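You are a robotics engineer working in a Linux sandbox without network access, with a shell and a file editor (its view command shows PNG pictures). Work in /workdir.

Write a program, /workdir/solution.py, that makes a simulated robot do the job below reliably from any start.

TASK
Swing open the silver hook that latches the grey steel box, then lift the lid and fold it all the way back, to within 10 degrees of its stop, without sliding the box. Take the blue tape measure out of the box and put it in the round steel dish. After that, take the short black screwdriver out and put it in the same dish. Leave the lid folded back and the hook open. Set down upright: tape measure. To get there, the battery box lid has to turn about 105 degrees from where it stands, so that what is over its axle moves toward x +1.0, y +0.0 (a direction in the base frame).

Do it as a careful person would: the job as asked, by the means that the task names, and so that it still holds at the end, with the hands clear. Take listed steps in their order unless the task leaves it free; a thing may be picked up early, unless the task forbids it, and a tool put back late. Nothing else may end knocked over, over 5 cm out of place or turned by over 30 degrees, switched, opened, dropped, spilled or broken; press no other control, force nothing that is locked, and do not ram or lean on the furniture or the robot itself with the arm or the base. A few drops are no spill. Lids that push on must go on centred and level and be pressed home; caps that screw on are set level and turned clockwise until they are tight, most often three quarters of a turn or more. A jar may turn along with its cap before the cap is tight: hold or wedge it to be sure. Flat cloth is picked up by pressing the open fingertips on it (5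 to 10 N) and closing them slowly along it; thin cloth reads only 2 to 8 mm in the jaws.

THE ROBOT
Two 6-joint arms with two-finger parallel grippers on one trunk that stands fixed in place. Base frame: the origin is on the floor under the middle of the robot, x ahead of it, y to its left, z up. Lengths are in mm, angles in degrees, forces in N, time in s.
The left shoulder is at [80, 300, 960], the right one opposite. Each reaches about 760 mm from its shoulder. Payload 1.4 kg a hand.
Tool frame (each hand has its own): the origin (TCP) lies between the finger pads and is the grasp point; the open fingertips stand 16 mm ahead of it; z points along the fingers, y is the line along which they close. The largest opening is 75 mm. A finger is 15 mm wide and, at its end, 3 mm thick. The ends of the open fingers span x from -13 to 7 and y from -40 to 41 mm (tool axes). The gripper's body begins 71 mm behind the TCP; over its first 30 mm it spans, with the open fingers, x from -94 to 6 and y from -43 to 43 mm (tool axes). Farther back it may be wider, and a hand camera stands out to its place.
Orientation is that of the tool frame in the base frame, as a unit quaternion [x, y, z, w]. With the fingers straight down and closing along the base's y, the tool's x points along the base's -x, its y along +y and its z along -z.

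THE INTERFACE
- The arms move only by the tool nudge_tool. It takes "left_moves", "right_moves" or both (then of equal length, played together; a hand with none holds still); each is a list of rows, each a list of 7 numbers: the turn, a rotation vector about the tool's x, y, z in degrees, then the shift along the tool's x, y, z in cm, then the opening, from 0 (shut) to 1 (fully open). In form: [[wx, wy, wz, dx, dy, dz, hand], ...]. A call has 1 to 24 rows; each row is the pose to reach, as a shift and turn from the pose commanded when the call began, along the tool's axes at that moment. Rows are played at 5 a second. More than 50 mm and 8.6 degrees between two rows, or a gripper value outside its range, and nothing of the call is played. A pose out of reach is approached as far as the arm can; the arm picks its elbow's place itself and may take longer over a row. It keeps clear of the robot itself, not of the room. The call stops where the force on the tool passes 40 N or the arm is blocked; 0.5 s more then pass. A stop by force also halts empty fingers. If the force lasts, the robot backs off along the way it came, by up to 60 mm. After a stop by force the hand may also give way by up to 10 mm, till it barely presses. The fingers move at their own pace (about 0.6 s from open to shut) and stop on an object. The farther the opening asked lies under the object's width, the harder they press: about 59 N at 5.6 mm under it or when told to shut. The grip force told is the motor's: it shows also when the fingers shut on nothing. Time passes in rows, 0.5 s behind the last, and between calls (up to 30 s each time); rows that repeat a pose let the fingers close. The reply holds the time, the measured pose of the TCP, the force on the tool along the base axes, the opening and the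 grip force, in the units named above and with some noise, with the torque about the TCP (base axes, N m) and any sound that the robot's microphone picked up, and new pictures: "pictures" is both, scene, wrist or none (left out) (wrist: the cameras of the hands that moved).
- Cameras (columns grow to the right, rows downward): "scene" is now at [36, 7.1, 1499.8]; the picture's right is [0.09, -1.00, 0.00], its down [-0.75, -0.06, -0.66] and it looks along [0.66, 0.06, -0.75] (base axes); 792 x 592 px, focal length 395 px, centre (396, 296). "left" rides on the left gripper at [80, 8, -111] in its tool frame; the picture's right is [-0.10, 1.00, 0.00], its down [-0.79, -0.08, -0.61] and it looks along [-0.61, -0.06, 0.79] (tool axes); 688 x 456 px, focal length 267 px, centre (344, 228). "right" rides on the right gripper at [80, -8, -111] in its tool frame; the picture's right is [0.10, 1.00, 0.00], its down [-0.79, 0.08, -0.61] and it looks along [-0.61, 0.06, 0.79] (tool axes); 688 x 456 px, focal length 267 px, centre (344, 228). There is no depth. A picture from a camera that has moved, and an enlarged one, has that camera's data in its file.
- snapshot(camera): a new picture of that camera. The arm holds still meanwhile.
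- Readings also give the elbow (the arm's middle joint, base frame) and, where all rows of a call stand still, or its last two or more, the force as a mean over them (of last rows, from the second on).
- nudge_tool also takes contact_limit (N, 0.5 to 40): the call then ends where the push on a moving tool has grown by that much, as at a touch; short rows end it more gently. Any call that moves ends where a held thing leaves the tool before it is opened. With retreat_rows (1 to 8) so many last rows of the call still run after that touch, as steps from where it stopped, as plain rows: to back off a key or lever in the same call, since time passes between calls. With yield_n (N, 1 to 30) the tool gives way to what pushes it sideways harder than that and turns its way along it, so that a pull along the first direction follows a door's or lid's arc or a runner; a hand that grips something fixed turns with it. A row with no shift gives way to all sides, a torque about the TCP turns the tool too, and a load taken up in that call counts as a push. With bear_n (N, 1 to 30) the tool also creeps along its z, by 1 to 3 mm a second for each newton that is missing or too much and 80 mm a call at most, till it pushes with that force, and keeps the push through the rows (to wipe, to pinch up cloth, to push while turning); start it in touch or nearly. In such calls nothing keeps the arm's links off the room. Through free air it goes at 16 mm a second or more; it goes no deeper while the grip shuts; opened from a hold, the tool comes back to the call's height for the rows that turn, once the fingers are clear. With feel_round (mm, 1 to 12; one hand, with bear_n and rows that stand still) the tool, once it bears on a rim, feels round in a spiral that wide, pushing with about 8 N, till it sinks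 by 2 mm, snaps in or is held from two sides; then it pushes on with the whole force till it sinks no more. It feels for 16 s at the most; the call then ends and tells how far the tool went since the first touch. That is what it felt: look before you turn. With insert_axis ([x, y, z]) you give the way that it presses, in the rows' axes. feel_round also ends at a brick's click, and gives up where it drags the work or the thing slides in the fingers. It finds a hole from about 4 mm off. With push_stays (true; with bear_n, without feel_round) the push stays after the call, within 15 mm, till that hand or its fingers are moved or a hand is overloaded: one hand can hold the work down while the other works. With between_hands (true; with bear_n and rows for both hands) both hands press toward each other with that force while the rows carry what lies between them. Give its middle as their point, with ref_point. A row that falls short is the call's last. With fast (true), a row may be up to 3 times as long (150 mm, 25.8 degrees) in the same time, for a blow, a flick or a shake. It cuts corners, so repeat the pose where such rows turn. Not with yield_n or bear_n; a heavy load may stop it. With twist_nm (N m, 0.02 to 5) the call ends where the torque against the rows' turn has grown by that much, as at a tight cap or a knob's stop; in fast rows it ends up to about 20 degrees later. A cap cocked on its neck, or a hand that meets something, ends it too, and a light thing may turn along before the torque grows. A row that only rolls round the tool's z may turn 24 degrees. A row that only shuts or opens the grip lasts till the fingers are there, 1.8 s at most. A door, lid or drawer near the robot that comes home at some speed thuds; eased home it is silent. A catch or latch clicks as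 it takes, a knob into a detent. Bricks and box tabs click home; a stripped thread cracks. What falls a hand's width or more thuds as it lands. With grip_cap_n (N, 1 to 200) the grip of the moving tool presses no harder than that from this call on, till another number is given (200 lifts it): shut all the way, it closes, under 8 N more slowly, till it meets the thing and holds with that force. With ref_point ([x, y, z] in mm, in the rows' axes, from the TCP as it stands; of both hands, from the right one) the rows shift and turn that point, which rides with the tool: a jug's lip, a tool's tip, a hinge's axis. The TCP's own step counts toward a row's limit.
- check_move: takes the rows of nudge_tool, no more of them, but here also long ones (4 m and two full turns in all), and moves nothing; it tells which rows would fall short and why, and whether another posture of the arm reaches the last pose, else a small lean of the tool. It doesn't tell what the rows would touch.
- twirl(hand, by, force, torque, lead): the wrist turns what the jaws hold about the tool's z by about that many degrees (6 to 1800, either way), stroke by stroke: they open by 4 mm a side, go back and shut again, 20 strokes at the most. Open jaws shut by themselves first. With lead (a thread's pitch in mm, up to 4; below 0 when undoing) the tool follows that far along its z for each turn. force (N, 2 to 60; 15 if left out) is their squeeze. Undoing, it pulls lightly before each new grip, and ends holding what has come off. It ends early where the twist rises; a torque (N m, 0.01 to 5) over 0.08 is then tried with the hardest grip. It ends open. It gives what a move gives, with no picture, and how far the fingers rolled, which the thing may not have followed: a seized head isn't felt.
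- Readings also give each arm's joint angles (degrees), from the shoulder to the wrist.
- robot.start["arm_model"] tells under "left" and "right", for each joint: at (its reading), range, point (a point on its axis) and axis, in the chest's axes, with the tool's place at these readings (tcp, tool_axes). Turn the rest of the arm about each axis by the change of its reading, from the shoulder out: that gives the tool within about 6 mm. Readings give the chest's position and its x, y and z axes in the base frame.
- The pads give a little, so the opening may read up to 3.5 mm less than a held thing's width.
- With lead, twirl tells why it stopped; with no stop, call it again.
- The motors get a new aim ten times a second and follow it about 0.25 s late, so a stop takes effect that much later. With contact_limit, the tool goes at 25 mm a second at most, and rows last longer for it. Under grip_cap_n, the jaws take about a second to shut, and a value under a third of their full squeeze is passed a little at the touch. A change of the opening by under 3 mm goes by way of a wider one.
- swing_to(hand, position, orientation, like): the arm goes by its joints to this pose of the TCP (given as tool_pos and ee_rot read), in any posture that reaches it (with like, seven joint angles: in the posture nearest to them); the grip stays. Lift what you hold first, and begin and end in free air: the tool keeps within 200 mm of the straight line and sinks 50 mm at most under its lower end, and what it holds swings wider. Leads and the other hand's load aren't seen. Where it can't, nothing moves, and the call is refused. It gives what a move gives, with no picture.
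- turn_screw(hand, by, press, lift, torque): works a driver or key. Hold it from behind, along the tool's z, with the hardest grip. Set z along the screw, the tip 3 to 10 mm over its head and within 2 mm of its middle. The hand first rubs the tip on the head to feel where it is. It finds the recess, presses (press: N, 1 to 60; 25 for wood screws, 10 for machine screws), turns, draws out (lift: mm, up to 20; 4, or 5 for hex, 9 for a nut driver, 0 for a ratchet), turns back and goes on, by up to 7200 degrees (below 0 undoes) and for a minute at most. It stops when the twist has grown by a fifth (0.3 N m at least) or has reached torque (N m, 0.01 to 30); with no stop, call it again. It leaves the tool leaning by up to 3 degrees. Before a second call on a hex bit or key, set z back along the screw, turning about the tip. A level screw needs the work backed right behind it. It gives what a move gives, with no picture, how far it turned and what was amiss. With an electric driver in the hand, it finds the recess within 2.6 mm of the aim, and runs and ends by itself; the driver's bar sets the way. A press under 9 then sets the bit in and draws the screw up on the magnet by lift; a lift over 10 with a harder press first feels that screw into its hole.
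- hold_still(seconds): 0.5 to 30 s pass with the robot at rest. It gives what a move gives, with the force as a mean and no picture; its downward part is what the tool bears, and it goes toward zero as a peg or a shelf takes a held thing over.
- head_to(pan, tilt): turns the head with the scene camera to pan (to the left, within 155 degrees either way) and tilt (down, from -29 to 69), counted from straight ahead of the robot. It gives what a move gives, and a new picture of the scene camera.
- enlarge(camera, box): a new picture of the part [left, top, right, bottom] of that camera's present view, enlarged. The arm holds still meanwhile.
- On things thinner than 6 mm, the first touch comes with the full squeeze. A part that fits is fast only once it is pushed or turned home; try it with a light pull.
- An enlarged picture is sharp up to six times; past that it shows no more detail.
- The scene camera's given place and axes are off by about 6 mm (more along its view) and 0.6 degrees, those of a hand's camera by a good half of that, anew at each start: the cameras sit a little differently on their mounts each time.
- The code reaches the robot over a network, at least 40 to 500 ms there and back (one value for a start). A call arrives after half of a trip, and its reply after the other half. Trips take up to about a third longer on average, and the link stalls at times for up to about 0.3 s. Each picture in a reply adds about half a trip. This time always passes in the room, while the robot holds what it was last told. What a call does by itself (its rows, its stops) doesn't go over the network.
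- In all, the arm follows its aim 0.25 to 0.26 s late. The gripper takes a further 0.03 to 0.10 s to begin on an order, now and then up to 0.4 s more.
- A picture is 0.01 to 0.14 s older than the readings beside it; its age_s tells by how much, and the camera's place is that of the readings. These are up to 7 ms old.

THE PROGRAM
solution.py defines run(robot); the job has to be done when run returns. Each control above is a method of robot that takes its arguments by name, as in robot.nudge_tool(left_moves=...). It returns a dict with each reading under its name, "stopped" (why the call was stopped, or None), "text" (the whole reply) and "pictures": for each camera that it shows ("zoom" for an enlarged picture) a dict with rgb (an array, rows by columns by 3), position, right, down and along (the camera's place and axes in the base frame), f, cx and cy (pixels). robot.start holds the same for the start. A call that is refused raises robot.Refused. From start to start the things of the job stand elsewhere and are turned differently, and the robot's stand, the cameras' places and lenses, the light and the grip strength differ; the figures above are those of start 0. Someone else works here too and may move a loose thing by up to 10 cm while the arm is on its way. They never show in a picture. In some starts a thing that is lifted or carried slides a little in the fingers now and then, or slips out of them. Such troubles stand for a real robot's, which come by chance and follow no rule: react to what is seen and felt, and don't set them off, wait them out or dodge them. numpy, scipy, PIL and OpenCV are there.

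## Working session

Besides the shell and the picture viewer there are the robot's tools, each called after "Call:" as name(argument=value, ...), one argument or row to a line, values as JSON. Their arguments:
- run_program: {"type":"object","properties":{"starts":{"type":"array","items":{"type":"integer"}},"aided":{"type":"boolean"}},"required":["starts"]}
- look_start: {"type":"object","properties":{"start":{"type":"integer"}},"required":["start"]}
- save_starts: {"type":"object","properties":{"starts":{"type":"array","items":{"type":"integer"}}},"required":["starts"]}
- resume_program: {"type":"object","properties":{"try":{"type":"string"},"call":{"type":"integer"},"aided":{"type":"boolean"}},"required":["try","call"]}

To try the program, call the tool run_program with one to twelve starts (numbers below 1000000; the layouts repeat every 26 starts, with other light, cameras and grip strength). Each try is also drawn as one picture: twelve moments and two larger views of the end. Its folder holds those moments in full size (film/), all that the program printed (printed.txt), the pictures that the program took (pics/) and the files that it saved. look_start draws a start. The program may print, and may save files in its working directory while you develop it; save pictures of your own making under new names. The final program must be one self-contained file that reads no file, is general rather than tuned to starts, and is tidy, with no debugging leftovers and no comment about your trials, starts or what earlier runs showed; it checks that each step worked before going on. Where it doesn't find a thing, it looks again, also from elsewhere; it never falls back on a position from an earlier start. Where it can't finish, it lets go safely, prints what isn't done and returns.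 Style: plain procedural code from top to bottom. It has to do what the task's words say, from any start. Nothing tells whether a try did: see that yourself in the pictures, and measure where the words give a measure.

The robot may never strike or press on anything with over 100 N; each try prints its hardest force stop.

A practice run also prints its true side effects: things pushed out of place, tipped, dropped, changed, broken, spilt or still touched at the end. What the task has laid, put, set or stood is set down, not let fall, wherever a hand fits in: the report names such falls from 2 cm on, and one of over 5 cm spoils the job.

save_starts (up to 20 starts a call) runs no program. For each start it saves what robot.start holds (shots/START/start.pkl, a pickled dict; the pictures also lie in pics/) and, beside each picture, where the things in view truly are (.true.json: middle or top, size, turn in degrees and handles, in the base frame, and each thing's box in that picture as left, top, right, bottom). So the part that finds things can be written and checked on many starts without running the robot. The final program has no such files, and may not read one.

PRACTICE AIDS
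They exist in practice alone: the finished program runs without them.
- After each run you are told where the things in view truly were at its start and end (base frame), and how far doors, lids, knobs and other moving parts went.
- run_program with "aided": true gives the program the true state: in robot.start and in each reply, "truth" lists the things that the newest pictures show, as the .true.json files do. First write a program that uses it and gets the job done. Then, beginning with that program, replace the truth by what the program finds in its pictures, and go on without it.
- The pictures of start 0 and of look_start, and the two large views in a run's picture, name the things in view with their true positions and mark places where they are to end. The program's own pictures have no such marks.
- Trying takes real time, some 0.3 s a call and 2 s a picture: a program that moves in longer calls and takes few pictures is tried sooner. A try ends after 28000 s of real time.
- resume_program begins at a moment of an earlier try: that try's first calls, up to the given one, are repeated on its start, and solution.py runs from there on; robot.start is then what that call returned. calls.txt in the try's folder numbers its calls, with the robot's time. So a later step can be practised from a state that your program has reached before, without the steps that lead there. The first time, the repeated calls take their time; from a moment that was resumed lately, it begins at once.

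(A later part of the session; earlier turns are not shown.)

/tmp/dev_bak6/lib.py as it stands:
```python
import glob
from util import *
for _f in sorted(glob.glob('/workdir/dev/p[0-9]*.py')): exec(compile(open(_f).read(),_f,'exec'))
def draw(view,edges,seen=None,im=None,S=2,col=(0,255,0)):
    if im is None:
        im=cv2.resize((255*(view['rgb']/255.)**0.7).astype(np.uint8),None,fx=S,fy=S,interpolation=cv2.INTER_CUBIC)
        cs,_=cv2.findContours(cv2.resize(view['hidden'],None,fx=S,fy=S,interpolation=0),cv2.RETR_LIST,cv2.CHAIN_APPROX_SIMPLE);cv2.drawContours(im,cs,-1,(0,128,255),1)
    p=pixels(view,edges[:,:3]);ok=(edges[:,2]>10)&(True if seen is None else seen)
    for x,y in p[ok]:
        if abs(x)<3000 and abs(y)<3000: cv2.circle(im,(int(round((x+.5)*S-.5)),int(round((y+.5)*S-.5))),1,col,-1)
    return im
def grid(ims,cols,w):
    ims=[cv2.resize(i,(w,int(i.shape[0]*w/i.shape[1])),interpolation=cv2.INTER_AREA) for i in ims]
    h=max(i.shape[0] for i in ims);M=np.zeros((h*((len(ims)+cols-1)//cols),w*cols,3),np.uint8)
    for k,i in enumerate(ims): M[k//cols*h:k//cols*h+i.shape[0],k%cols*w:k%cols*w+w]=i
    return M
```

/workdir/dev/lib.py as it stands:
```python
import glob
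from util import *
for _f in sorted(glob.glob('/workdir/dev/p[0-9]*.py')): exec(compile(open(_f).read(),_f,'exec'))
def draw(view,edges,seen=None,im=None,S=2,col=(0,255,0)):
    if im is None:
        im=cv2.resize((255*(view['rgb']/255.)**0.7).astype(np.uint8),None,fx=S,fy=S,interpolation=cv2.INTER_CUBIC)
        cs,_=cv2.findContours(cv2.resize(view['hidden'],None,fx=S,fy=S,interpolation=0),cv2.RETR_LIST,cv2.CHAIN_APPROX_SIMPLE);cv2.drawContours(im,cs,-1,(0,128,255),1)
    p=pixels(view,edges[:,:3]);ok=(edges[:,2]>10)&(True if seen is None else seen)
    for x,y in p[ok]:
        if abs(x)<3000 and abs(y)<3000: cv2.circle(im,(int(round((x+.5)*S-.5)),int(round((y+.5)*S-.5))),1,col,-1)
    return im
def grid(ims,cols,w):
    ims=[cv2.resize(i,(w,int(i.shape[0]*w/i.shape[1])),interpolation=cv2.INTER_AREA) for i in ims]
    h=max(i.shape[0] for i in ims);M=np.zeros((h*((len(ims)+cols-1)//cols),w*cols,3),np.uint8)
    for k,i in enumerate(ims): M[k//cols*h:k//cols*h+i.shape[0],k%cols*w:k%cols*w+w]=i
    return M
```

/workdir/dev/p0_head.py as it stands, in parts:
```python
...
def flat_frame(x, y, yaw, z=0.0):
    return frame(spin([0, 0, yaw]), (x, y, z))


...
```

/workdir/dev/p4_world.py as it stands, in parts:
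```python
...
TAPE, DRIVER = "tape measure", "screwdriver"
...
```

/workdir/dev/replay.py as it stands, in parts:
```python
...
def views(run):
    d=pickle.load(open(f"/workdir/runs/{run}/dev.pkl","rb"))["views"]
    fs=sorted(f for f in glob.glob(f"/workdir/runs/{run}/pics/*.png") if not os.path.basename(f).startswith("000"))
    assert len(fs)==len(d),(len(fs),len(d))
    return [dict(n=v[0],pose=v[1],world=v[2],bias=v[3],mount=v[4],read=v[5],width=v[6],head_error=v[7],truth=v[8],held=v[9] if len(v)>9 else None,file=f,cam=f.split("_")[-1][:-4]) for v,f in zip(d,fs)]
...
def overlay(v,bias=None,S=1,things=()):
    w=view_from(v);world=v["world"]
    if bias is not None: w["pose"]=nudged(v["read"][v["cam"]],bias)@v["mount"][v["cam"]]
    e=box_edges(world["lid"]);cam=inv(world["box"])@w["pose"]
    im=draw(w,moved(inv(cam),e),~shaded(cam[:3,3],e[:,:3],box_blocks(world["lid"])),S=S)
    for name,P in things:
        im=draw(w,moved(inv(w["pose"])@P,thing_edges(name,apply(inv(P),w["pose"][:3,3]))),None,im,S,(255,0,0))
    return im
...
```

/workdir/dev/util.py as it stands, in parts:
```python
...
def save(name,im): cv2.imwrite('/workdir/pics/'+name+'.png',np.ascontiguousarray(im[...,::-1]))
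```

Call:
run_program(
  starts=[76,80,87,96,101,79,88,90,92,97,103,99],
  aided=true,
)

```text
start 76: the program ran to its end; ended at 318 s after 140 calls; force stops 0; side effects: none; picture: runs/018_start76/film.png
truly, at the start (base frame, mm): battery box hook middle [491.0, 65.0, 880.0], turned to 0.0 degrees (shut 0.0, open 70.0); battery box lid middle [573.0, -5.0, 904.0], turned to -0.0 degrees (shut 0.0, open 105.0); tape measure middle [530.0, -35.0, 797.0], turned -135.0 degrees; dish top [255.0, -291.0, 774.0], turned 94.0 degrees; steel parts dish middle [255.0, -291.0, 781.0], turned 94.0 degrees; marker pen middle [444.0, -359.0, 769.0], turned -132.0 degrees; grey propeller middle [475.0, -404.0, 765.0], turned -129.0 degrees; orange propeller middle [521.0, -443.0, 765.0], turned -139.0 degrees; washer middle [487.0, -555.0, 761.0], turned -135.0 degrees; cell key middle [677.0, -199.0, 783.0], slid to -0.0 (shut 0.0, open 2.0); washer middle [521.0, -571.0, 761.0], turned -135.0 degrees; cell checker middle [687.0, -207.0, 773.0], turned -127.0 degrees; steel battery box middle [573.0, -7.0, 821.0], turned -135.0 degrees; charger's balance board middle [742.0, -339.0, 772.0], turned -145.0 degrees; balance board lead middle [740.0, -422.0, 770.0]; fireproof charging slab top [788.0, -301.0, 766.0], turned -135.0 degrees
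truly, at the end (base frame, mm): battery box hook middle [478.0, 52.0, 857.0], turned to 70.0 degrees (shut 0.0, open 70.0); battery box lid middle [678.0, -111.0, 980.0], turned to 105.0 degrees (shut 0.0, open 105.0); tape measure middle [281.0, -314.0, 807.0], turned -134.0 degrees; dish top [255.0, -291.0, 774.0], turned 94.0 degrees; stubby screwdriver middle [229.0, -305.0, 790.0], turned -81.0 degrees; steel parts dish middle [255.0, -291.0, 781.0], turned 94.0 degrees
truly, parts that move: battery box hook turns from 0 (shut) to 70 (open) degrees: 0 at the start, 0 to 70 on the way, 70 at the end; battery box lid turns from 0 (shut) to 105 (open) degrees: -0 at the start, -0 to 105 on the way, 105 at the end; cell key slides from 0 (shut) to 2 (open) mm: -0 at the start, -0 to -0 on the way, -0 at the end; start key slides from 0 (shut) to 2 (open) mm: -0 at the start, -0 to -0 on the way, -0 at the end; current dial turns from 0 (shut) to 120 (open) degrees: 0 at the start, 0 to 0 on the way, 0 at the end
Done: hook open, lid folded back, tape measure and screwdriver in the dish.

start 80: the program ran to its end; ended at 305 s after 135 calls; force stops 0; side effects: none; picture: runs/018_start80/film.png
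truly, at the start (base frame, mm): battery box hook middle [451.0, 243.0, 880.0], turned to 0.0 degrees (shut 0.0, open 70.0); battery box lid middle [558.0, 251.0, 904.0], turned to -0.0 degrees (shut 0.0, open 105.0); dish top [471.0, -142.0, 774.0], turned -88.0 degrees; steel parts dish middle [471.0, -142.0, 781.0], turned -88.0 degrees; steel battery box middle [560.0, 250.0, 821.0], turned -90.0 degrees; sanding block middle [530.0, 600.0, 775.0], turned -90.0 degrees; marker pen middle [718.0, -90.0, 769.0], turned -87.0 degrees; small battery middle [785.0, 320.0, 778.0], turned 178.0 degrees; cell checker middle [782.0, 190.0, 773.0], turned -82.0 degrees; grey propeller middle [772.0, -100.0, 765.0], turned -84.0 degrees
truly, at the end (base frame, mm): battery box hook middle [451.0, 224.0, 857.0], turned to 70.0 degrees (shut 0.0, open 70.0); battery box lid middle [708.0, 251.0, 980.0], turned to 105.0 degrees (shut 0.0, open 105.0); tape measure middle [482.0, -117.0, 807.0], turned -17.0 degrees; dish top [471.0, -142.0, 774.0], turned -88.0 degrees; stubby screwdriver middle [451.0, -153.0, 791.0], turned 129.0 degrees; steel parts dish middle [471.0, -142.0, 781.0], turned -88.0 degrees
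truly, parts that move: battery box hook turns from 0 (shut) to 70 (open) degrees: 0 at the start, 0 to 70 on the way, 70 at the end; battery box lid turns from 0 (shut) to 105 (open) degrees: -0 at the start, -0 to 105 on the way, 105 at the end; cell key slides from 0 (shut) to 2 (open) mm: -0 at the start, -0 to -0 on the way, -0 at the end
Done: hook open, lid folded back, tape measure and screwdriver in the dish.

start 87: the program ran to its end; ended at 293 s after 134 calls; force stops 0; side effects: none; picture: runs/018_start87/film.png
truly, at the start (base frame, mm): battery box hook middle [451.0, 243.0, 880.0], turned to 0.0 degrees (shut 0.0, open 70.0); battery box lid middle [558.0, 251.0, 904.0], turned to -0.0 degrees (shut 0.0, open 105.0); dish top [592.0, -102.0, 774.0], turned 27.0 degrees; steel parts dish middle [592.0, -102.0, 781.0], turned 27.0 degrees; steel battery box middle [560.0, 250.0, 821.0], turned -90.0 degrees; sanding block middle [530.0, 600.0, 775.0], turned -90.0 degrees; marker pen middle [718.0, -90.0, 769.0], turned -87.0 degrees; small battery middle [785.0, 320.0, 778.0], turned 178.0 degrees; cell checker middle [782.0, 190.0, 773.0], turned -82.0 degrees; grey propeller middle [772.0, -100.0, 765.0], turned -84.0 degrees
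truly, at the end (base frame, mm): battery box hook middle [451.0, 224.0, 857.0], turned to 70.0 degrees (shut 0.0, open 70.0); battery box lid middle [708.0, 251.0, 980.0], turned to 105.0 degrees (shut 0.0, open 105.0); tape measure middle [603.0, -74.0, 807.0], turned -18.0 degrees; dish top [592.0, -102.0, 774.0], turned 27.0 degrees; stubby screwdriver middle [576.0, -113.0, 790.0], turned 119.0 degrees; steel parts dish middle [592.0, -102.0, 781.0], turned 27.0 degrees
truly, parts that move: battery box hook turns from 0 (shut) to 70 (open) degrees: 0 at the start, 0 to 70 on the way, 70 at the end; battery box lid turns from 0 (shut) to 105 (open) degrees: -0 at the start, -0 to 105 on the way, 105 at the end; cell key slides from 0 (shut) to 2 (open) mm: -0 at the start, -0 to -0 on the way, -0 at the end
Done: hook open, lid folded back, tape measure and screwdriver in the dish.

start 96: the program ran to its end; ended at 433 s after 179 calls; force stops 0; side effects: none; picture: runs/018_start96/film.png
truly, at the start (base frame, mm): battery box hook middle [451.0, 243.0, 880.0], turned to 0.0 degrees (shut 0.0, open 70.0); battery box lid middle [558.0, 251.0, 904.0], turned to -0.0 degrees (shut 0.0, open 105.0); dish top [588.0, -139.0, 774.0], turned -145.0 degrees; steel parts dish middle [588.0, -139.0, 781.0], turned -145.0 degrees; steel battery box middle [560.0, 250.0, 821.0], turned -90.0 degrees; sanding block middle [530.0, 600.0, 775.0], turned -90.0 degrees; marker pen middle [718.0, -90.0, 769.0], turned -87.0 degrees; small battery middle [785.0, 320.0, 778.0], turned 178.0 degrees; cell checker middle [782.0, 190.0, 773.0], turned -82.0 degrees; grey propeller middle [772.0, -100.0, 765.0], turned -84.0 degrees
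truly, at the end (base frame, mm): battery box hook middle [451.0, 224.0, 857.0], turned to 70.0 degrees (shut 0.0, open 70.0); battery box lid middle [708.0, 251.0, 980.0], turned to 105.0 degrees (shut 0.0, open 105.0); tape measure middle [600.0, -110.0, 807.0], turned -16.0 degrees; dish top [588.0, -139.0, 774.0], turned -145.0 degrees; stubby screwdriver middle [602.0, -155.0, 790.0], turned 12.0 degrees; steel parts dish middle [588.0, -139.0, 781.0], turned -145.0 degrees
truly, parts that move: battery box hook turns from 0 (shut) to 70 (open) degrees: 0 at the start, 0 to 70 on the way, 70 at the end; battery box lid turns from 0 (shut) to 105 (open) degrees: -0 at the start, -0 to 105 on the way, 105 at the end; cell key slides from 0 (shut) to 2 (open) mm: -0 at the start, -0 to -0 on the way, -0 at the end; motor bell turns from 0 (shut) to 360 (open) degrees: 0 at the start, 0 to 0 on the way, 0 at the end
Done: hook open, lid folded back, tape measure and screwdriver in the dish.

start 101: the program ran to its end; ended at 278 s after 135 calls; force stops 0; side effects: none; picture: runs/018_start101/film.png
truly, at the start (base frame, mm): battery box hook middle [451.0, 243.0, 880.0], turned to 0.0 degrees (shut 0.0, open 70.0); battery box lid middle [558.0, 251.0, 904.0], turned to -0.0 degrees (shut 0.0, open 105.0); dish top [556.0, -114.0, 774.0], turned -23.0 degrees; steel parts dish middle [556.0, -114.0, 781.0], turned -23.0 degrees; steel battery box middle [560.0, 250.0, 821.0], turned -90.0 degrees; sanding block middle [530.0, 600.0, 775.0], turned -90.0 degrees; small battery middle [785.0, 320.0, 778.0], turned 178.0 degrees; marker pen middle [718.0, -90.0, 769.0], turned -87.0 degrees; cell checker middle [782.0, 190.0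, 773.0], turned -82.0 degrees; grey propeller middle [772.0, -100.0, 765.0], turned -84.0 degrees
truly, at the end (base frame, mm): battery box hook middle [451.0, 224.0, 857.0], turned to 70.0 degrees (shut 0.0, open 70.0); battery box lid middle [708.0, 251.0, 980.0], turned to 105.0 degrees (shut 0.0, open 105.0); tape measure middle [565.0, -86.0, 807.0], turned -16.0 degrees; dish top [555.0, -114.0, 774.0], turned -22.0 degrees; stubby screwdriver middle [549.0, -128.0, 790.0], turned 133.0 degrees; steel parts dish middle [555.0, -114.0, 781.0], turned -22.0 degrees
truly, parts that move: battery box hook turns from 0 (shut) to 70 (open) degrees: 0 at the start, 0 to 70 on the way, 70 at the end; battery box lid turns from 0 (shut) to 105 (open) degrees: -0 at the start, -0 to 105 on the way, 105 at the end; cell key slides from 0 (shut) to 2 (open) mm: -0 at the start, -0 to -0 on the way, -0 at the end; motor bell turns from 0 (shut) to 360 (open) degrees: 0 at the start, 0 to 0 on the way, 0 at the end
Done: hook open, lid folded back, tape measure and screwdriver in the dish.

start 79: the program ran to its end; ended at 671 s after 258 calls; force stops 0; side effects: none; picture: runs/018_start79/film.png
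truly, at the start (base frame, mm): battery box hook middle [401.0, -7.0, 880.0], turned to 0.0 degrees (shut 0.0, open 70.0); battery box lid middle [508.0, 1.0, 904.0], turned to -0.0 degrees (shut 0.0, open 105.0); steel parts dish middle [514.0, -420.0, 781.0], turned -12.0 degrees; sanding block middle [480.0, 350.0, 775.0], turned -90.0 degrees; marker pen middle [668.0, -340.0, 769.0], turned -87.0 degrees; 4 mm hex key middle [680.0, 185.0, 762.0], turned -70.0 degrees; steel battery box middle [510.0, 0.0, 821.0], turned -90.0 degrees; grey propeller middle [722.0, -350.0, 765.0], turned -84.0 degrees; orange propeller middle [782.0, -345.0, 765.0], turned -94.0 degrees; big battery middle [780.0, 420.0, 781.0], turned 148.0 degrees; small battery middle [735.0, 70.0, 778.0], turned 178.0 degrees; cell checker middle [732.0, -60.0, 773.0], turned -82.0 degrees; logger's USB plug middle [807.0, 201.0, 764.0], turned 96.0 degrees; spinner nut middle [752.0, 561.0, 874.0], turned -134.0 degrees; black propeller middle [761.0, 553.0, 874.0], turned -134.0 degrees; motor bell middle [777.0, 537.0, 874.0], turned to 0.0 degrees (shut 0.0, open 360.0)
truly, at the end (base frame, mm): battery box hook middle [401.0, -26.0, 857.0], turned to 70.0 degrees (shut 0.0, open 70.0); battery box lid middle [658.0, 1.0, 980.0], turned to 105.0 degrees (shut 0.0, open 105.0); tape measure middle [540.0, -399.0, 807.0], turned 132.0 degrees; dish top [514.0, -420.0, 774.0], turned -12.0 degrees; stubby screwdriver middle [506.0, -438.0, 790.0], turned 126.0 degrees; steel parts dish middle [514.0, -420.0, 781.0], turned -12.0 degrees
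truly, parts that move: battery box hook turns from 0 (shut) to 70 (open) degrees: 0 at the start, 0 to 70 on the way, 70 at the end; battery box lid turns from 0 (shut) to 105 (open) degrees: -0 at the start, -0 to 105 on the way, 105 at the end; motor bell turns from 0 (shut) to 360 (open) degrees: 0 at the start, 0 to 0 on the way, 0 at the end; cell key slides from 0 (shut) to 2 (open) mm: -0 at the start, -0 to -0 on the way, -0 at the end
Done: hook open, lid folded back, tape measure and screwdriver in the dish.

start 88: the program ran to its end; ended at 310 s after 135 calls; force stops 0; side effects: none; picture: runs/018_start88/film.png
truly, at the start (base frame, mm): battery box hook middle [491.0, 65.0, 880.0], turned to 0.0 degrees (shut 0.0, open 70.0); battery box lid middle [573.0, -5.0, 904.0], turned to -0.0 degrees (shut 0.0, open 105.0); tape measure middle [530.0, -35.0, 797.0], turned -135.0 degrees; dish top [378.0, -253.0, 774.0], turned 147.0 degrees; steel parts dish middle [378.0, -253.0, 781.0], turned 147.0 degrees; marker pen middle [444.0, -359.0, 769.0], turned -132.0 degrees; grey propeller middle [475.0, -404.0, 765.0], turned -129.0 degrees; orange propeller middle [521.0, -443.0, 765.0], turned -139.0 degrees; washer middle [487.0, -555.0, 761.0], turned -135.0 degrees; cell key middle [677.0, -199.0, 783.0], slid to -0.0 (shut 0.0, open 2.0); washer middle [521.0, -571.0, 761.0], turned -135.0 degrees; cell checker middle [687.0, -207.0, 773.0], turned -127.0 degrees; steel battery box middle [573.0, -7.0, 821.0], turned -135.0 degrees; charger's balance board middle [742.0, -339.0, 772.0], turned -145.0 degrees; balance board lead middle [740.0, -422.0, 770.0]; fireproof charging slab top [788.0, -301.0, 766.0], turned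 -135.0 degrees
truly, at the end (base frame, mm): battery box hook middle [478.0, 52.0, 857.0], turned to 70.0 degrees (shut 0.0, open 70.0); battery box lid middle [678.0, -111.0, 980.0], turned to 105.0 degrees (shut 0.0, open 105.0); tape measure middle [403.0, -277.0, 807.0], turned -134.0 degrees; dish top [378.0, -253.0, 774.0], turned 147.0 degrees; stubby screwdriver middle [368.0, -238.0, 790.0], turned -131.0 degrees; steel parts dish middle [378.0, -253.0, 781.0], turned 147.0 degrees
truly, parts that move: battery box hook turns from 0 (shut) to 70 (open) degrees: 0 at the start, 0 to 70 on the way, 70 at the end; battery box lid turns from 0 (shut) to 105 (open) degrees: -0 at the start, -0 to 105 on the way, 105 at the end; cell key slides from 0 (shut) to 2 (open) mm: -0 at the start, -0 to -0 on the way, -0 at the end
Done: hook open, lid folded back, tape measure and screwdriver in the dish.

start 90: the program ran to its end; ended at 357 s after 148 calls; force stops 0; side effects: none; picture: runs/018_start90/film.png
truly, at the start (base frame, mm): battery box hook middle [491.0, 65.0, 880.0], turned to 0.0 degrees (shut 0.0, open 70.0); battery box lid middle [573.0, -5.0, 904.0], turned to -0.0 degrees (shut 0.0, open 105.0); tape measure middle [530.0, -35.0, 797.0], turned -135.0 degrees; dish top [309.0, -254.0, 774.0], turned 101.0 degrees; steel parts dish middle [309.0, -254.0, 781.0], turned 101.0 degrees; marker pen middle [444.0, -359.0, 769.0], turned -132.0 degrees; grey propeller middle [475.0, -404.0, 765.0], turned -129.0 degrees; orange propeller middle [521.0, -443.0, 765.0], turned -139.0 degrees; washer middle [487.0, -555.0, 761.0], turned -135.0 degrees; cell key middle [677.0, -199.0, 783.0], slid to -0.0 (shut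 0.0, open 2.0); washer middle [521.0, -571.0, 761.0], turned -135.0 degrees; cell checker middle [687.0, -207.0, 773.0], turned -127.0 degrees; steel battery box middle [573.0, -7.0, 821.0], turned -135.0 degrees; charger's balance board middle [742.0, -339.0, 772.0], turned -145.0 degrees; balance board lead middle [740.0, -422.0, 770.0]; fireproof charging slab top [788.0, -301.0, 766.0], turned -135.0 degrees
truly, at the end (base frame, mm): battery box hook middle [478.0, 52.0, 858.0], turned to 67.5 degrees (shut 0.0, open 70.0); battery box lid middle [678.0, -111.0, 980.0], turned to 105.0 degrees (shut 0.0, open 105.0); tape measure middle [334.0, -279.0, 807.0], turned -135.0 degrees; dish top [309.0, -254.0, 774.0], turned 101.0 degrees; stubby screwdriver middle [288.0, -264.0, 790.0], turned -87.0 degrees; steel parts dish middle [309.0, -254.0, 781.0], turned 101.0 degrees
truly, parts that move: battery box hook turns from 0 (shut) to 70 (open) degrees: 0 at the start, 0 to 67.5 on the way, 67.5 at the end; battery box lid turns from 0 (shut) to 105 (open) degrees: -0 at the start, -0 to 105 on the way, 105 at the end; cell key slides from 0 (shut) to 2 (open) mm: -0 at the start, -0 to -0 on the way, -0 at the end; current dial turns from 0 (shut) to 120 (open) degrees: 0 at the start, 0 to 0 on the way, 0 at the end
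Done: hook open, lid folded back, tape measure and screwdriver in the dish.

start 92: the program ran to its end; ended at 335 s after 159 calls; force stops 0; side effects: none; picture: runs/018_start92/film.png
truly, at the start (base frame, mm): battery box hook middle [430.0, -4.0, 880.0], turned to 0.0 degrees (shut 0.0, open 70.0); battery box lid middle [500.0, 78.0, 904.0], turned to -0.0 degrees (shut 0.0, open 105.0); dish top [706.0, -248.0, 774.0], turned -56.0 degrees; steel parts dish middle [706.0, -248.0, 781.0], turned -56.0 degrees; sanding block middle [233.0, 304.0, 775.0], turned -45.0 degrees; 4 mm hex key middle [491.0, 329.0, 762.0], turned -25.0 degrees; big battery middle [396.0, 566.0, 781.0], turned -167.0 degrees; steel battery box middle [502.0, 78.0, 821.0], turned -45.0 degrees; small battery middle [612.0, 286.0, 778.0], turned -137.0 degrees; black propeller middle [288.0, 646.0, 874.0], turned -89.0 degrees; battery lead middle [518.0, 595.0, 774.0]; battery lead middle [513.0, 600.0, 774.0]; controller board middle [426.0, 642.0, 784.0], turned 16.0 degrees; thrust stand middle [412.0, 673.0, 825.0], turned -45.0 degrees; big battery's balance plug middle [519.0, 623.0, 772.0], turned -54.0 degrees; cell checker middle [702.0, 192.0, 773.0], turned -37.0 degrees
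truly, at the end (base frame, mm): battery box hook middle [443.0, -17.0, 858.0], turned to 67.2 degrees (shut 0.0, open 70.0); battery box lid middle [606.0, 183.0, 980.0], turned to 105.0 degrees (shut 0.0, open 105.0); tape measure middle [726.0, -275.0, 807.0], turned 34.0 degrees; dish top [706.0, -248.0, 774.0], turned -56.0 degrees; stubby screwdriver middle [692.0, -250.0, 790.0], turned -116.0 degrees; steel parts dish middle [706.0, -248.0, 781.0], turned -56.0 degrees
truly, parts that move: battery box hook turns from 0 (shut) to 70 (open) degrees: 0 at the start, 0 to 67.2 on the way, 67.2 at the end; battery box lid turns from 0 (shut) to 105 (open) degrees: -0 at the start, -0 to 105 on the way, 105 at the end
Done: hook open, lid folded back, tape measure and screwdriver in the dish.

start 97: the program ran to its end; ended at 293 s after 143 calls; force stops 0; side effects: none; picture: runs/018_start97/film.png
truly, at the start (base frame, mm): battery box hook middle [451.0, -157.0, 880.0], turned to 0.0 degrees (shut 0.0, open 70.0); battery box lid middle [558.0, -149.0, 904.0], turned to -0.0 degrees (shut 0.0, open 105.0); dish top [514.0, -518.0, 774.0], turned -150.0 degrees; steel parts dish middle [514.0, -518.0, 781.0], turned -150.0 degrees; sanding block middle [530.0, 200.0, 775.0], turned -90.0 degrees; steel battery box middle [560.0, -150.0, 821.0], turned -90.0 degrees; cell checker middle [782.0, -210.0, 773.0], turned -82.0 degrees; spinner nut middle [802.0, 411.0, 874.0], turned -134.0 degrees; black propeller middle [811.0, 403.0, 874.0], turned -134.0 degrees; grey propeller middle [772.0, -500.0, 765.0], turned -84.0 degrees; motor bell middle [827.0, 387.0, 874.0], turned to 0.0 degrees (shut 0.0, open 360.0)
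truly, at the end (base frame, mm): battery box hook middle [451.0, -176.0, 857.0], turned to 70.0 degrees (shut 0.0, open 70.0); battery box lid middle [708.0, -149.0, 980.0], turned to 105.0 degrees (shut 0.0, open 105.0); tape measure middle [544.0, -503.0, 807.0], turned 120.0 degrees; dish top [514.0, -518.0, 774.0], turned -150.0 degrees; stubby screwdriver middle [505.0, -515.0, 790.0], turned 88.0 degrees; steel parts dish middle [514.0, -518.0, 781.0], turned -150.0 degrees
truly, parts that move: battery box hook turns from 0 (shut) to 70 (open) degrees: 0 at the start, 0 to 70 on the way, 70 at the end; battery box lid turns from 0 (shut) to 105 (open) degrees: -0 at the start, -0 to 105 on the way, 105 at the end; motor bell turns from 0 (shut) to 360 (open) degrees: 0 at the start, 0 to 0 on the way, 0 at the end; cell key slides from 0 (shut) to 2 (open) mm: -0 at the start, -0 to -0 on the way, -0 at the end
Done: hook open, lid folded back, tape measure and screwdriver in the dish.

start 103: the program ran to its end; ended at 338 s after 173 calls; force stops 0; side effects: none; picture: runs/018_start103/film.png
truly, at the start (base frame, mm): battery box hook middle [299.0, -693.0, 880.0], turned to 0.0 degrees (shut 0.0, open 70.0); battery box lid middle [192.0, -701.0, 904.0], turned to -0.0 degrees (shut 0.0, open 105.0); dish top [244.0, -345.0, 774.0], turned 152.0 degrees; steel parts dish middle [244.0, -345.0, 781.0], turned 152.0 degrees; steel battery box middle [190.0, -700.0, 821.0], turned 90.0 degrees; cell key middle [-19.0, -638.0, 783.0], slid to -0.0 (shut 0.0, open 2.0); cell checker middle [-32.0, -640.0, 773.0], turned 98.0 degrees; small battery middle [-35.0, -770.0, 778.0], turned -2.0 degrees; battery lead middle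 [-128.0, -744.0, 774.0]; battery lead middle [-129.0, -751.0, 774.0]; 4 mm hex key middle [20.0, -885.0, 762.0], turned 110.0 degrees; charger's balance board middle [-164.0, -585.0, 772.0], turned 80.0 degrees; fireproof charging slab top [-170.0, -645.0, 766.0], turned 90.0 degrees; small battery's balance plug middle [-146.0, -794.0, 769.0], turned 100.0 degrees; small battery's power plug middle [-184.0, -738.0, 770.0], turned -100.0 degrees; marker pen middle [32.0, -360.0, 769.0], turned 93.0 degrees
truly, at the end (base frame, mm): battery box hook middle [299.0, -674.0, 857.0], turned to 70.0 degrees (shut 0.0, open 70.0); battery box lid middle [42.0, -701.0, 980.0], turned to 105.0 degrees (shut 0.0, open 105.0); tape measure middle [269.0, -324.0, 807.0], turned 136.0 degrees; dish top [244.0, -345.0, 774.0], turned 153.0 degrees; stubby screwdriver middle [221.0, -341.0, 790.0], turned 91.0 degrees; steel parts dish middle [244.0, -345.0, 781.0], turned 153.0 degrees; current dial middle [-272.0, -588.0, 818.0], turned to 0.0 degrees (shut 0.0, open 120.0); mode dial middle [-272.0, -642.0, 818.0], turned to 0.0 degrees (shut 0.0, open 90.0); start key middle [-272.0, -548.0, 812.0], slid to -0.0 (shut 0.0, open 2.0); battery charger middle [-293.0, -600.0, 788.0], turned 90.0 degrees; balance board lead middle [-221.0, -525.0, 770.0]; charger's balance board middle [-164.0, -585.0, 772.0], turned 80.0 degrees; fireproof charging slab top [-170.0, -645.0, 766.0], turned 90.0 degrees; logger's switch middle [-496.0, -662.0, 802.0], slid to 0.0 (shut 0.0, open 10.0); washer middle [-128.0, -448.0, 761.0], turned 90.0 degrees; battery charger cord middle [-359.0, -377.0, 771.0]
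truly, parts that move: battery box hook turns from 0 (shut) to 70 (open) degrees: 0 at the start, 0 to 70 on the way, 70 at the end; battery box lid turns from 0 (shut) to 105 (open) degrees: -0 at the start, -0 to 105 on the way, 105 at the end; cell key slides from 0 (shut) to 2 (open) mm: -0 at the start, -0 to -0 on the way, -0 at the end; mode dial turns from 0 (shut) to 90 (open) degrees: 0 at the start, 0 to 0 on the way, 0 at the end; current dial turns from 0 (shut) to 120 (open) degrees: 0 at the start, 0 to 0 on the way, 0 at the end; start key slides from 0 (shut) to 2 (open) mm: -0 at the start, -0 to -0 on the way, -0 at the end; logger's switch slides from 0 (shut) to 10 (open) mm: 0 at the start, 0 to 0 on the way, 0 at the end
Done: hook open, lid folded back, tape measure and screwdriver in the dish.

start 99: the program ran to its end; ended at 788 s after 353 calls; force stops 0; side effects: none; picture: runs/018_start99/film.png
truly, at the start (base frame, mm): battery box hook middle [430.0, 137.0, 880.0], turned to 0.0 degrees (shut 0.0, open 70.0); battery box lid middle [500.0, 219.0, 904.0], turned to -0.0 degrees (shut 0.0, open 105.0); dish top [744.0, -66.0, 774.0], turned 50.0 degrees; steel parts dish middle [744.0, -66.0, 781.0], turned 50.0 degrees; sanding block middle [233.0, 445.0, 775.0], turned -45.0 degrees; spinner nut middle [277.0, 787.0, 874.0], turned -89.0 degrees; black propeller middle [288.0, 788.0, 874.0], turned -89.0 degrees; motor bell middle [311.0, 788.0, 874.0], turned to 0.0 degrees (shut 0.0, open 360.0); 4 mm hex key middle [491.0, 470.0, 762.0], turned -25.0 degrees; big battery middle [396.0, 707.0, 781.0], turned -167.0 degrees; steel battery box middle [502.0, 219.0, 821.0], turned -45.0 degrees;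 logger's USB plug middle [570.0, 571.0, 764.0], turned 141.0 degrees
truly, at the end (base frame, mm): battery box hook middle [443.0, 124.0, 857.0], turned to 70.0 degrees (shut 0.0, open 70.0); battery box lid middle [606.0, 325.0, 980.0], turned to 105.0 degrees (shut 0.0, open 105.0); tape measure middle [726.0, -38.0, 807.0], turned 33.0 degrees; stubby screwdriver middle [767.0, -77.0, 790.0], turned 59.0 degrees; steel parts dish middle [744.0, -67.0, 781.0], turned 49.0 degrees
truly, parts that move: battery box hook turns from 0 (shut) to 70 (open) degrees: 0 at the start, 0 to 70 on the way, 70 at the end; battery box lid turns from 0 (shut) to 105 (open) degrees: -0 at the start, -0 to 105 on the way, 105 at the end; motor bell turns from 0 (shut) to 360 (open) degrees: 0 at the start, 0 to 0 on the way, 0 at the end; cell key slides from 0 (shut) to 2 (open) mm: -0 at the start, -0 to -0 on the way, -0 at the end
Done: hook open, lid folded back, tape measure and screwdriver in the dish.
```

```bash
cd /workdir/runs; cat > ../dev/brief2.py <<'EOF'
import sys,re
keys=("TEXT heard","TEXT STOP","TRUTH","plan_move","take_hold (False","lift (False","find_thing","in_hand","best_set_down")
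for d in sys.argv[1:]:
    print("==",d);on=False
    for l in open(d+"/log.txt"):
        on=on or "find_thing" in l
        if on and any(k in l for k in keys):
            l=re.sub(r"\s+"," ",l).replace("array(","").replace("'","").replace("tape measure","tape").replace("screwdriver","drv")
            l=re.sub(r"cpu [\d.]+ $","",l);l=re.sub(r"(\d)\.\d*",r"\1",l)
            for a,b in (("opening: ","o"),("score: ","s"),("option: ",""),("rest: False, ",""),("drag: False",""),("hand: ",""),(", ",","),(" tilt 0",""),(" ,",","),("best_set_down","bsd"),("find_thing","find")): l=l.replace(a,b)
            print(l[:130])
EOF
python ../dev/brief2.py 018_start76 018_start96 018_start79; grep -c "left the tool" 018*/log.txt | tr '\n' ' '
```

```text
== 018_start76
[63 147s] find (tape,[-10,-49,764,90])) 
[63 147s] find (drv,[ -9,60,764,-90])) 
[63 147s] plan_move {right,o75,s-14,[0,20,0,15,2,16],} 
[78 188s] TRUTH {tape: [-17,-60,844,-75] tilt 1} 
[78 188s] bsd {s-3,[0,0],} [ 2 -412 774 105 ] 
[81 198s] TRUTH {tape: [7,-430,907,-76] tilt 18} 
[81 198s] in_hand SLID tape [ 4 -0 5] [ 0 -0 0] 
[81 198s] bsd {s-1,[0,0],} [ 8 -428 774 90 ] 
[83 202s] TRUTH {tape: [7,-446,910,-89] tilt 19} 
[85 206s] TRUTH {tape: [11,-430,817,-90] tilt 3} 
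[100 222s] TRUTH {tape: [10,-424,774,-89] tilt 1,stee: [-24,-426,760,140]} 
[100 222s] plan_move {right,o58,s-21,[180,40,6,0,1,9],} 
[113 264s] TRUTH {stub: [-25,43,847,-90]} 
[113 264s] bsd {s-12,[0,-30],} [ -45 -447 774 -45 ] 
[116 274s] TRUTH {stub: [-44,-443,912,-47] tilt 43} 
[118 279s] TRUTH {stub: [-39,-448,810,-44] tilt 35} 
[132 295s] TRUTH {stub: [-33,-454,774,-36],stee: [-24,-426,760,139]} 
== 018_start96
[63 148s] find (tape,[ -9,-49,764,90])) 
[63 148s] find (drv,[-10,58,764,-91])) 
[63 148s] plan_move {left,o58,s-6,[180,40,-6,0,0,17],} 
[76 183s] TRUTH {tape: [-24,-36,845,-90] tilt 4} 
[76 183s] bsd {s-3,[0,10],} [ 37 -355 774 164] 
[79 192s] TRUTH {tape: [25,-342,860,-18] tilt 10} 
[79 192s] bsd {s-3,[0,10],} [ 24 -362 774 164] 
[81 195s] TRUTH {tape: [14,-352,852,-17] tilt 10} 
[83 199s] TRUTH {tape: [24,-359,822,-17] tilt 12} 
[98 217s] TRUTH {tape: [39,-360,774,-16] tilt 1} 
[98 217s] plan_move {left,o58,s-26,[180,10,6,0,0,10],rest: True,} 
[112 271s] TRUTH {stub: [-23,57,847,-93] tilt 2} 
[112 271s] bsd {s-24,[-10,0],} [-110 -270 760 105] 
[115 282s] TRUTH {stub: [-128,-257,903,105] tilt 17} 
[117 288s] TRUTH {stub: [-112,-269,790,103] tilt 17} 
[132 309s] TRUTH {stub: [-93,-266,754,99] tilt 22} 
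[132 309s] plan_move {right,o58,s-9,[0,30,0,0,0,13],} 
[138 340s] take_hold (False,drv) 
[138 340s] plan_move {right,o58,s-9,[0,30,0,0,0,13],} 
[151 367s] TRUTH {stub: [-95,-277,838,101] tilt 22} 
[151 367s] bsd {s-8,[10,0],} [ 26 -407 774 9] 
[153 374s] TRUTH {stub: [3,-435,889,12] tilt 36} 
[156 384s] TRUTH {stub: [32,-420,805,9] tilt 30} 
[171 404s] TRUTH {stub: [41,-405,768,12] tilt 22} 
== 018_start79
[66 158s] find (tape,[-10,-50,764,91])) 
[66 158s] find (drv,[-10,59,764,-91 ])) 
[66 158s] plan_move {right,o58,s-3,[0,10,-6,0,0,14],} 
[80 194s] TRUTH {tape: [-23,-55,845,-88] tilt 3} 
[80 194s] bsd {s-2,[0,0],} [ 11 -452 774 15 ] 
[83 204s] TRUTH {tape: [7,-447,874,-164] tilt 1} 
[83 204s] in_hand SLID tape [3 0 8] [ 0 -2 0] 
[83 204s] bsd {s-4,[0,-10],} [ 24 -399 774 -45 ] 
[85 209s] TRUTH {tape: [20,-398,864,136] tilt 6} 
[87 212s] TRUTH {tape: [28,-396,825,135] tilt 7} 
[102 230s] TRUTH {tape: [29,-399,774,132] tilt 1} 
[102 230s] plan_move {right,o58,s-9,[180,30,6,0,0,10],} 
[109 251s] TRUTH {stub: [-57,116,764,-108]} 
[110 254s] take_hold (False,drv) 
[118 272s] find (drv,None) 
[120 276s] find (drv,[ -68,-394,760,52])) 
[120 276s] plan_move {right,o75,s-13,[0,30,0,15,1,12],} 
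[124 293s] take_hold (False,drv) 
[131 308s] find (drv,None) 
[133 312s] find (drv,None) 
[135 315s] find (drv,None) 
[137 320s] find (drv,None) 
[142 335s] find (drv,[-82,63,764,-95 ])) 
[142 335s] plan_move {left,o75,s-45,[0,0,-12,90,0,5],drag: True} 
[148 365s] take_hold (False,drv) 
[155 382s] find (drv,None) 
[157 388s] find (drv,None) 
[159 392s] find (drv,None) 
[161 401s] find (drv,None) 
[166 418s] find (drv,[-82,61,764,-92 ])) 
[166 418s] plan_move {left,o75,s-43,[0,0,-12,90,0,5],drag: True} 
[185 472s] take_hold (False,drv) 
[188 483s] TRUTH {tape: [30,-399,774,132] tilt 1,stub: [-53,124,764,-102],stee: [4,-420,760,-12],box: [510,0,0]} 
[192 488s] find (drv,None) 
[194 494s] find (drv,[ -68,-394,760,53])) 
[194 494s] plan_move {right,o75,s-12,[0,30,0,15,1,12],} 
[198 516s] take_hold (False,drv) 
[205 531s] find (drv,None) 
[207 539s] find (drv,None) 
[209 543s] find (drv,None) 
[211 553s] find (drv,None) 
[216 570s] find (drv,None) 
[219 578s] find (drv,[ -53,123,764,-102])) 
[219 578s] plan_move {right,o46,s-24,[180,50,-6,15,0,11],} 
[231 609s] TRUTH {stub: [-45,105,842,-96] tilt 1} 
[231 609s] bsd {s-7,[-20,-10],} [ -13 -438 774 130 ] 
[234 619s] TRUTH {stub: [-66,-437,904,136] tilt 34} 
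[236 625s] TRUTH {stub: [-26,-439,817,125] tilt 11} 
[250 643s] TRUTH {stub: [-4,-438,774,126]} 
018_start101/log.txt:0 018_start103/log.txt:0 018_start76/log.txt:0 018_start79/log.txt:0 018_start80/log.txt:0 018_start87/log.txt:0 018_start88/log.txt:0 018_start90/log.txt:0 018_start92/log.txt:0 018_start96/log.txt:0 018_start97/log.txt:0 018_start99/log.txt:0 
```

```bash
cd /workdir/dev; cat replay.py; cat util.py | head -20; grep -n "def draw" -A12 lib.py;  grep -n "def grid" -A8 lib.py; python - <<'EOF'
from replay import *
V=views("018_start79")
print([(v["n"],v["file"].split("/")[-1]) for v in V if v["n"]>105 and v["n"]<222])
EOF
```

```text
from lib import *
import os
def views(run):
    d=pickle.load(open(f"/workdir/runs/{run}/dev.pkl","rb"))["views"]
    fs=sorted(f for f in glob.glob(f"/workdir/runs/{run}/pics/*.png") if not os.path.basename(f).startswith("000"))
    assert len(fs)==len(d),(len(fs),len(d))
    return [dict(n=v[0],pose=v[1],world=v[2],bias=v[3],mount=v[4],read=v[5],width=v[6],head_error=v[7],truth=v[8],held=v[9] if len(v)>9 else None,file=f,cam=f.split("_")[-1][:-4]) for v,f in zip(d,fs)]
def rig_of(v,held=None):
    return dict(world=v["world"],bias=dict(v["bias"]),mount=dict(v["mount"]),read=dict(v["read"]),width=v["width"],head_error=v["head_error"],held={h:held for h in SIDE})
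def view_from(v):
    w=make_view(load(v["file"]));w["pose"]=v["pose"]
    if v["cam"] in SIDE:
        h=v["cam"];hide(w,[apply(nudged(v["read"][h],v["bias"][h]),p) for p in hand_pieces(v["width"][h])],3)
    else: hide_robot(w,v["world"],v["width"])
    return w
def overlay(v,bias=None,S=1,things=()):
    w=view_from(v);world=v["world"]
    if bias is not None: w["pose"]=nudged(v["read"][v["cam"]],bias)@v["mount"][v["cam"]]
    e=box_edges(world["lid"]);cam=inv(world["box"])@w["pose"]
    im=draw(w,moved(inv(cam),e),~shaded(cam[:3,3],e[:,:3],box_blocks(world["lid"])),S=S)
    for name,P in things:
        im=draw(w,moved(inv(w["pose"])@P,thing_edges(name,apply(inv(P),w["pose"][:3,3]))),None,im,S,(255,0,0))
    return im
def true_things(v):
    T={t["name"]:t for t in v["truth"] or []};out={}
    B=v["world"]["box"]
    return {TAPE:B@flat_frame(-11,-50,-90,764),DRIVER:B@flat_frame(-10,60,-90,764)}
import json,pickle,numpy as np,cv2
np.set_printoptions(precision=2,suppress=True,linewidth=160)
def load(path):
    path=path.replace('.png','')
    c=json.load(open(path+'.json'))
    for k in ['position','right','down','along']: c[k]=np.array(c[k])
    c['rgb']=np.ascontiguousarray(cv2.imread(path+'.png')[...,::-1]);return c
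def truth(i):
    return {t['name']:t for t in json.load(open(f'/workdir/shots/{i%26}/pics/000_scene.true.json'))['things']}
def truebox(i):
    h=truth(i)['battery box hook'];a=np.array(h['axis']);yaw=np.radians(round(np.degrees(np.arctan2(a[1],a[0]))/45)*45)
    a=np.array([np.cos(yaw),np.sin(yaw),0]);p=np.array(h['pivot'])+106*a
    B=np.eye(4);B[:3,0]=a;B[:3,1]=[-a[1],a[0],0];B[:2,3]=p[:2];return B
def start(i): return pickle.load(open(f'/workdir/shots/{i}/start.pkl','rb'))
def save(name,im): cv2.imwrite('/workdir/pics/'+name+'.png',np.ascontiguousarray(im[...,::-1]))
4:def draw(view,edges,seen=None,im=None,S=2,col=(0,255,0)):
5-    if im is None:
6-        im=cv2.resize((255*(view['rgb']/255.)**0.7).astype(np.uint8),None,fx=S,fy=S,interpolation=cv2.INTER_CUBIC)
7-        cs,_=cv2.findContours(cv2.resize(view['hidden'],None,fx=S,fy=S,interpolation=0),cv2.RETR_LIST,cv2.CHAIN_APPROX_SIMPLE);cv2.drawContours(im,cs,-1,(0,128,255),1)
8-    p=pixels(view,edges[:,:3]);ok=(edges[:,2]>10)&(True if seen is None else seen)
9-    for x,y in p[ok]:
10-        if abs(x)<3000 and abs(y)<3000: cv2.circle(im,(int(round((x+.5)*S-.5)),int(round((y+.5)*S-.5))),1,col,-1)
11-    return im
12-def grid(ims,cols,w):
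13-    ims=[cv2.resize(i,(w,int(i.shape[0]*w/i.shape[1])),interpolation=cv2.INTER_AREA) for i in ims]
14-    h=max(i.shape[0] for i in ims);M=np.zeros((h*((len(ims)+cols-1)//cols),w*cols,3),np.uint8)
15-    for k,i in enumerate(ims): M[k//cols*h:k//cols*h+i.shape[0],k%cols*w:k%cols*w+w]=i
16-    return M
12:def grid(ims,cols,w):
13-    ims=[cv2.resize(i,(w,int(i.shape[0]*w/i.shape[1])),interpolation=cv2.INTER_AREA) for i in ims]
14-    h=max(i.shape[0] for i in ims);M=np.zeros((h*((len(ims)+cols-1)//cols),w*cols,3),np.uint8)
15-    for k,i in enumerate(ims): M[k//cols*h:k//cols*h+i.shape[0],k%cols*w:k%cols*w+w]=i
16-    return M
[(106, '129_right.png'), (109, '132_right.png'), (114, '138_scene.png'), (115, '139_scene.png'), (116, '140_zoom.png'), (117, '141_scene.png'), (118, '142_zoom.png'), (119, '143_scene.png'), (120, '144_zoom.png'), (124, '149_right.png'), (127, '152_scene.png'), (128, '153_scene.png'), (129, '154_zoom.png'), (130, '155_scene.png'), (131, '156_zoom.png'), (132, '157_scene.png'), (133, '158_zoom.png'), (134, '159_scene.png'), (135, '160_zoom.png'), (136, '161_scene.png'), (137, '162_zoom.png'), (142, '167_right.png'), (148, '174_left.png'), (151, '178_scene.png'), (152, '179_scene.png'), (153, '180_zoom.png'), (154, '181_scene.png'), (155, '182_zoom.png'), (156, '183_scene.png'), (157, '184_zoom.png'), (158, '185_scene.png'), (159, '186_zoom.png'), (160, '187_scene.png'), (161, '188_zoom.png'), (166, '193_right.png'), (172, '200_left.png'), (175, '204_left.png'), (188, '218_scene.png'), (189, '219_scene.png'), (190, '220_zoom.png'), (191, '221_scene.png'), (192, '222_zoom.png'), (193, '223_scene.png'), (194, '224_zoom.png'), (198, '228_right.png'), (201, '232_scene.png'), (202, '233_scene.png'), (203, '234_zoom.png'), (204, '235_scene.png'), (205, '236_zoom.png'),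 (206, '237_scene.png'), (207, '238_zoom.png'), (208, '239_scene.png'), (209, '240_zoom.png'), (210, '241_scene.png'), (211, '242_zoom.png'), (216, '247_right.png'), (219, '250_right.png')]
```

```bash
cd /workdir/dev; python - <<'EOF'
from replay import *
V={v["n"]:v for v in views("018_start79")}
ims=[]
for n,l in ((109,(-57,116,-108,764)),(120,(-68,-394,52,760)),(142,(-82,63,-95,764)),(166,(-82,61,-92,764)),(175,(-82,61,-92,764)),(219,(-53,123,-102,764))):
    v=V[n];B=v["world"]["box"]
    ims.append(overlay(v,things=[(DRIVER,B@flat_frame(*l))]))
save("a79",grid(ims,3,600))
EOF
```

```text
(no output)
```

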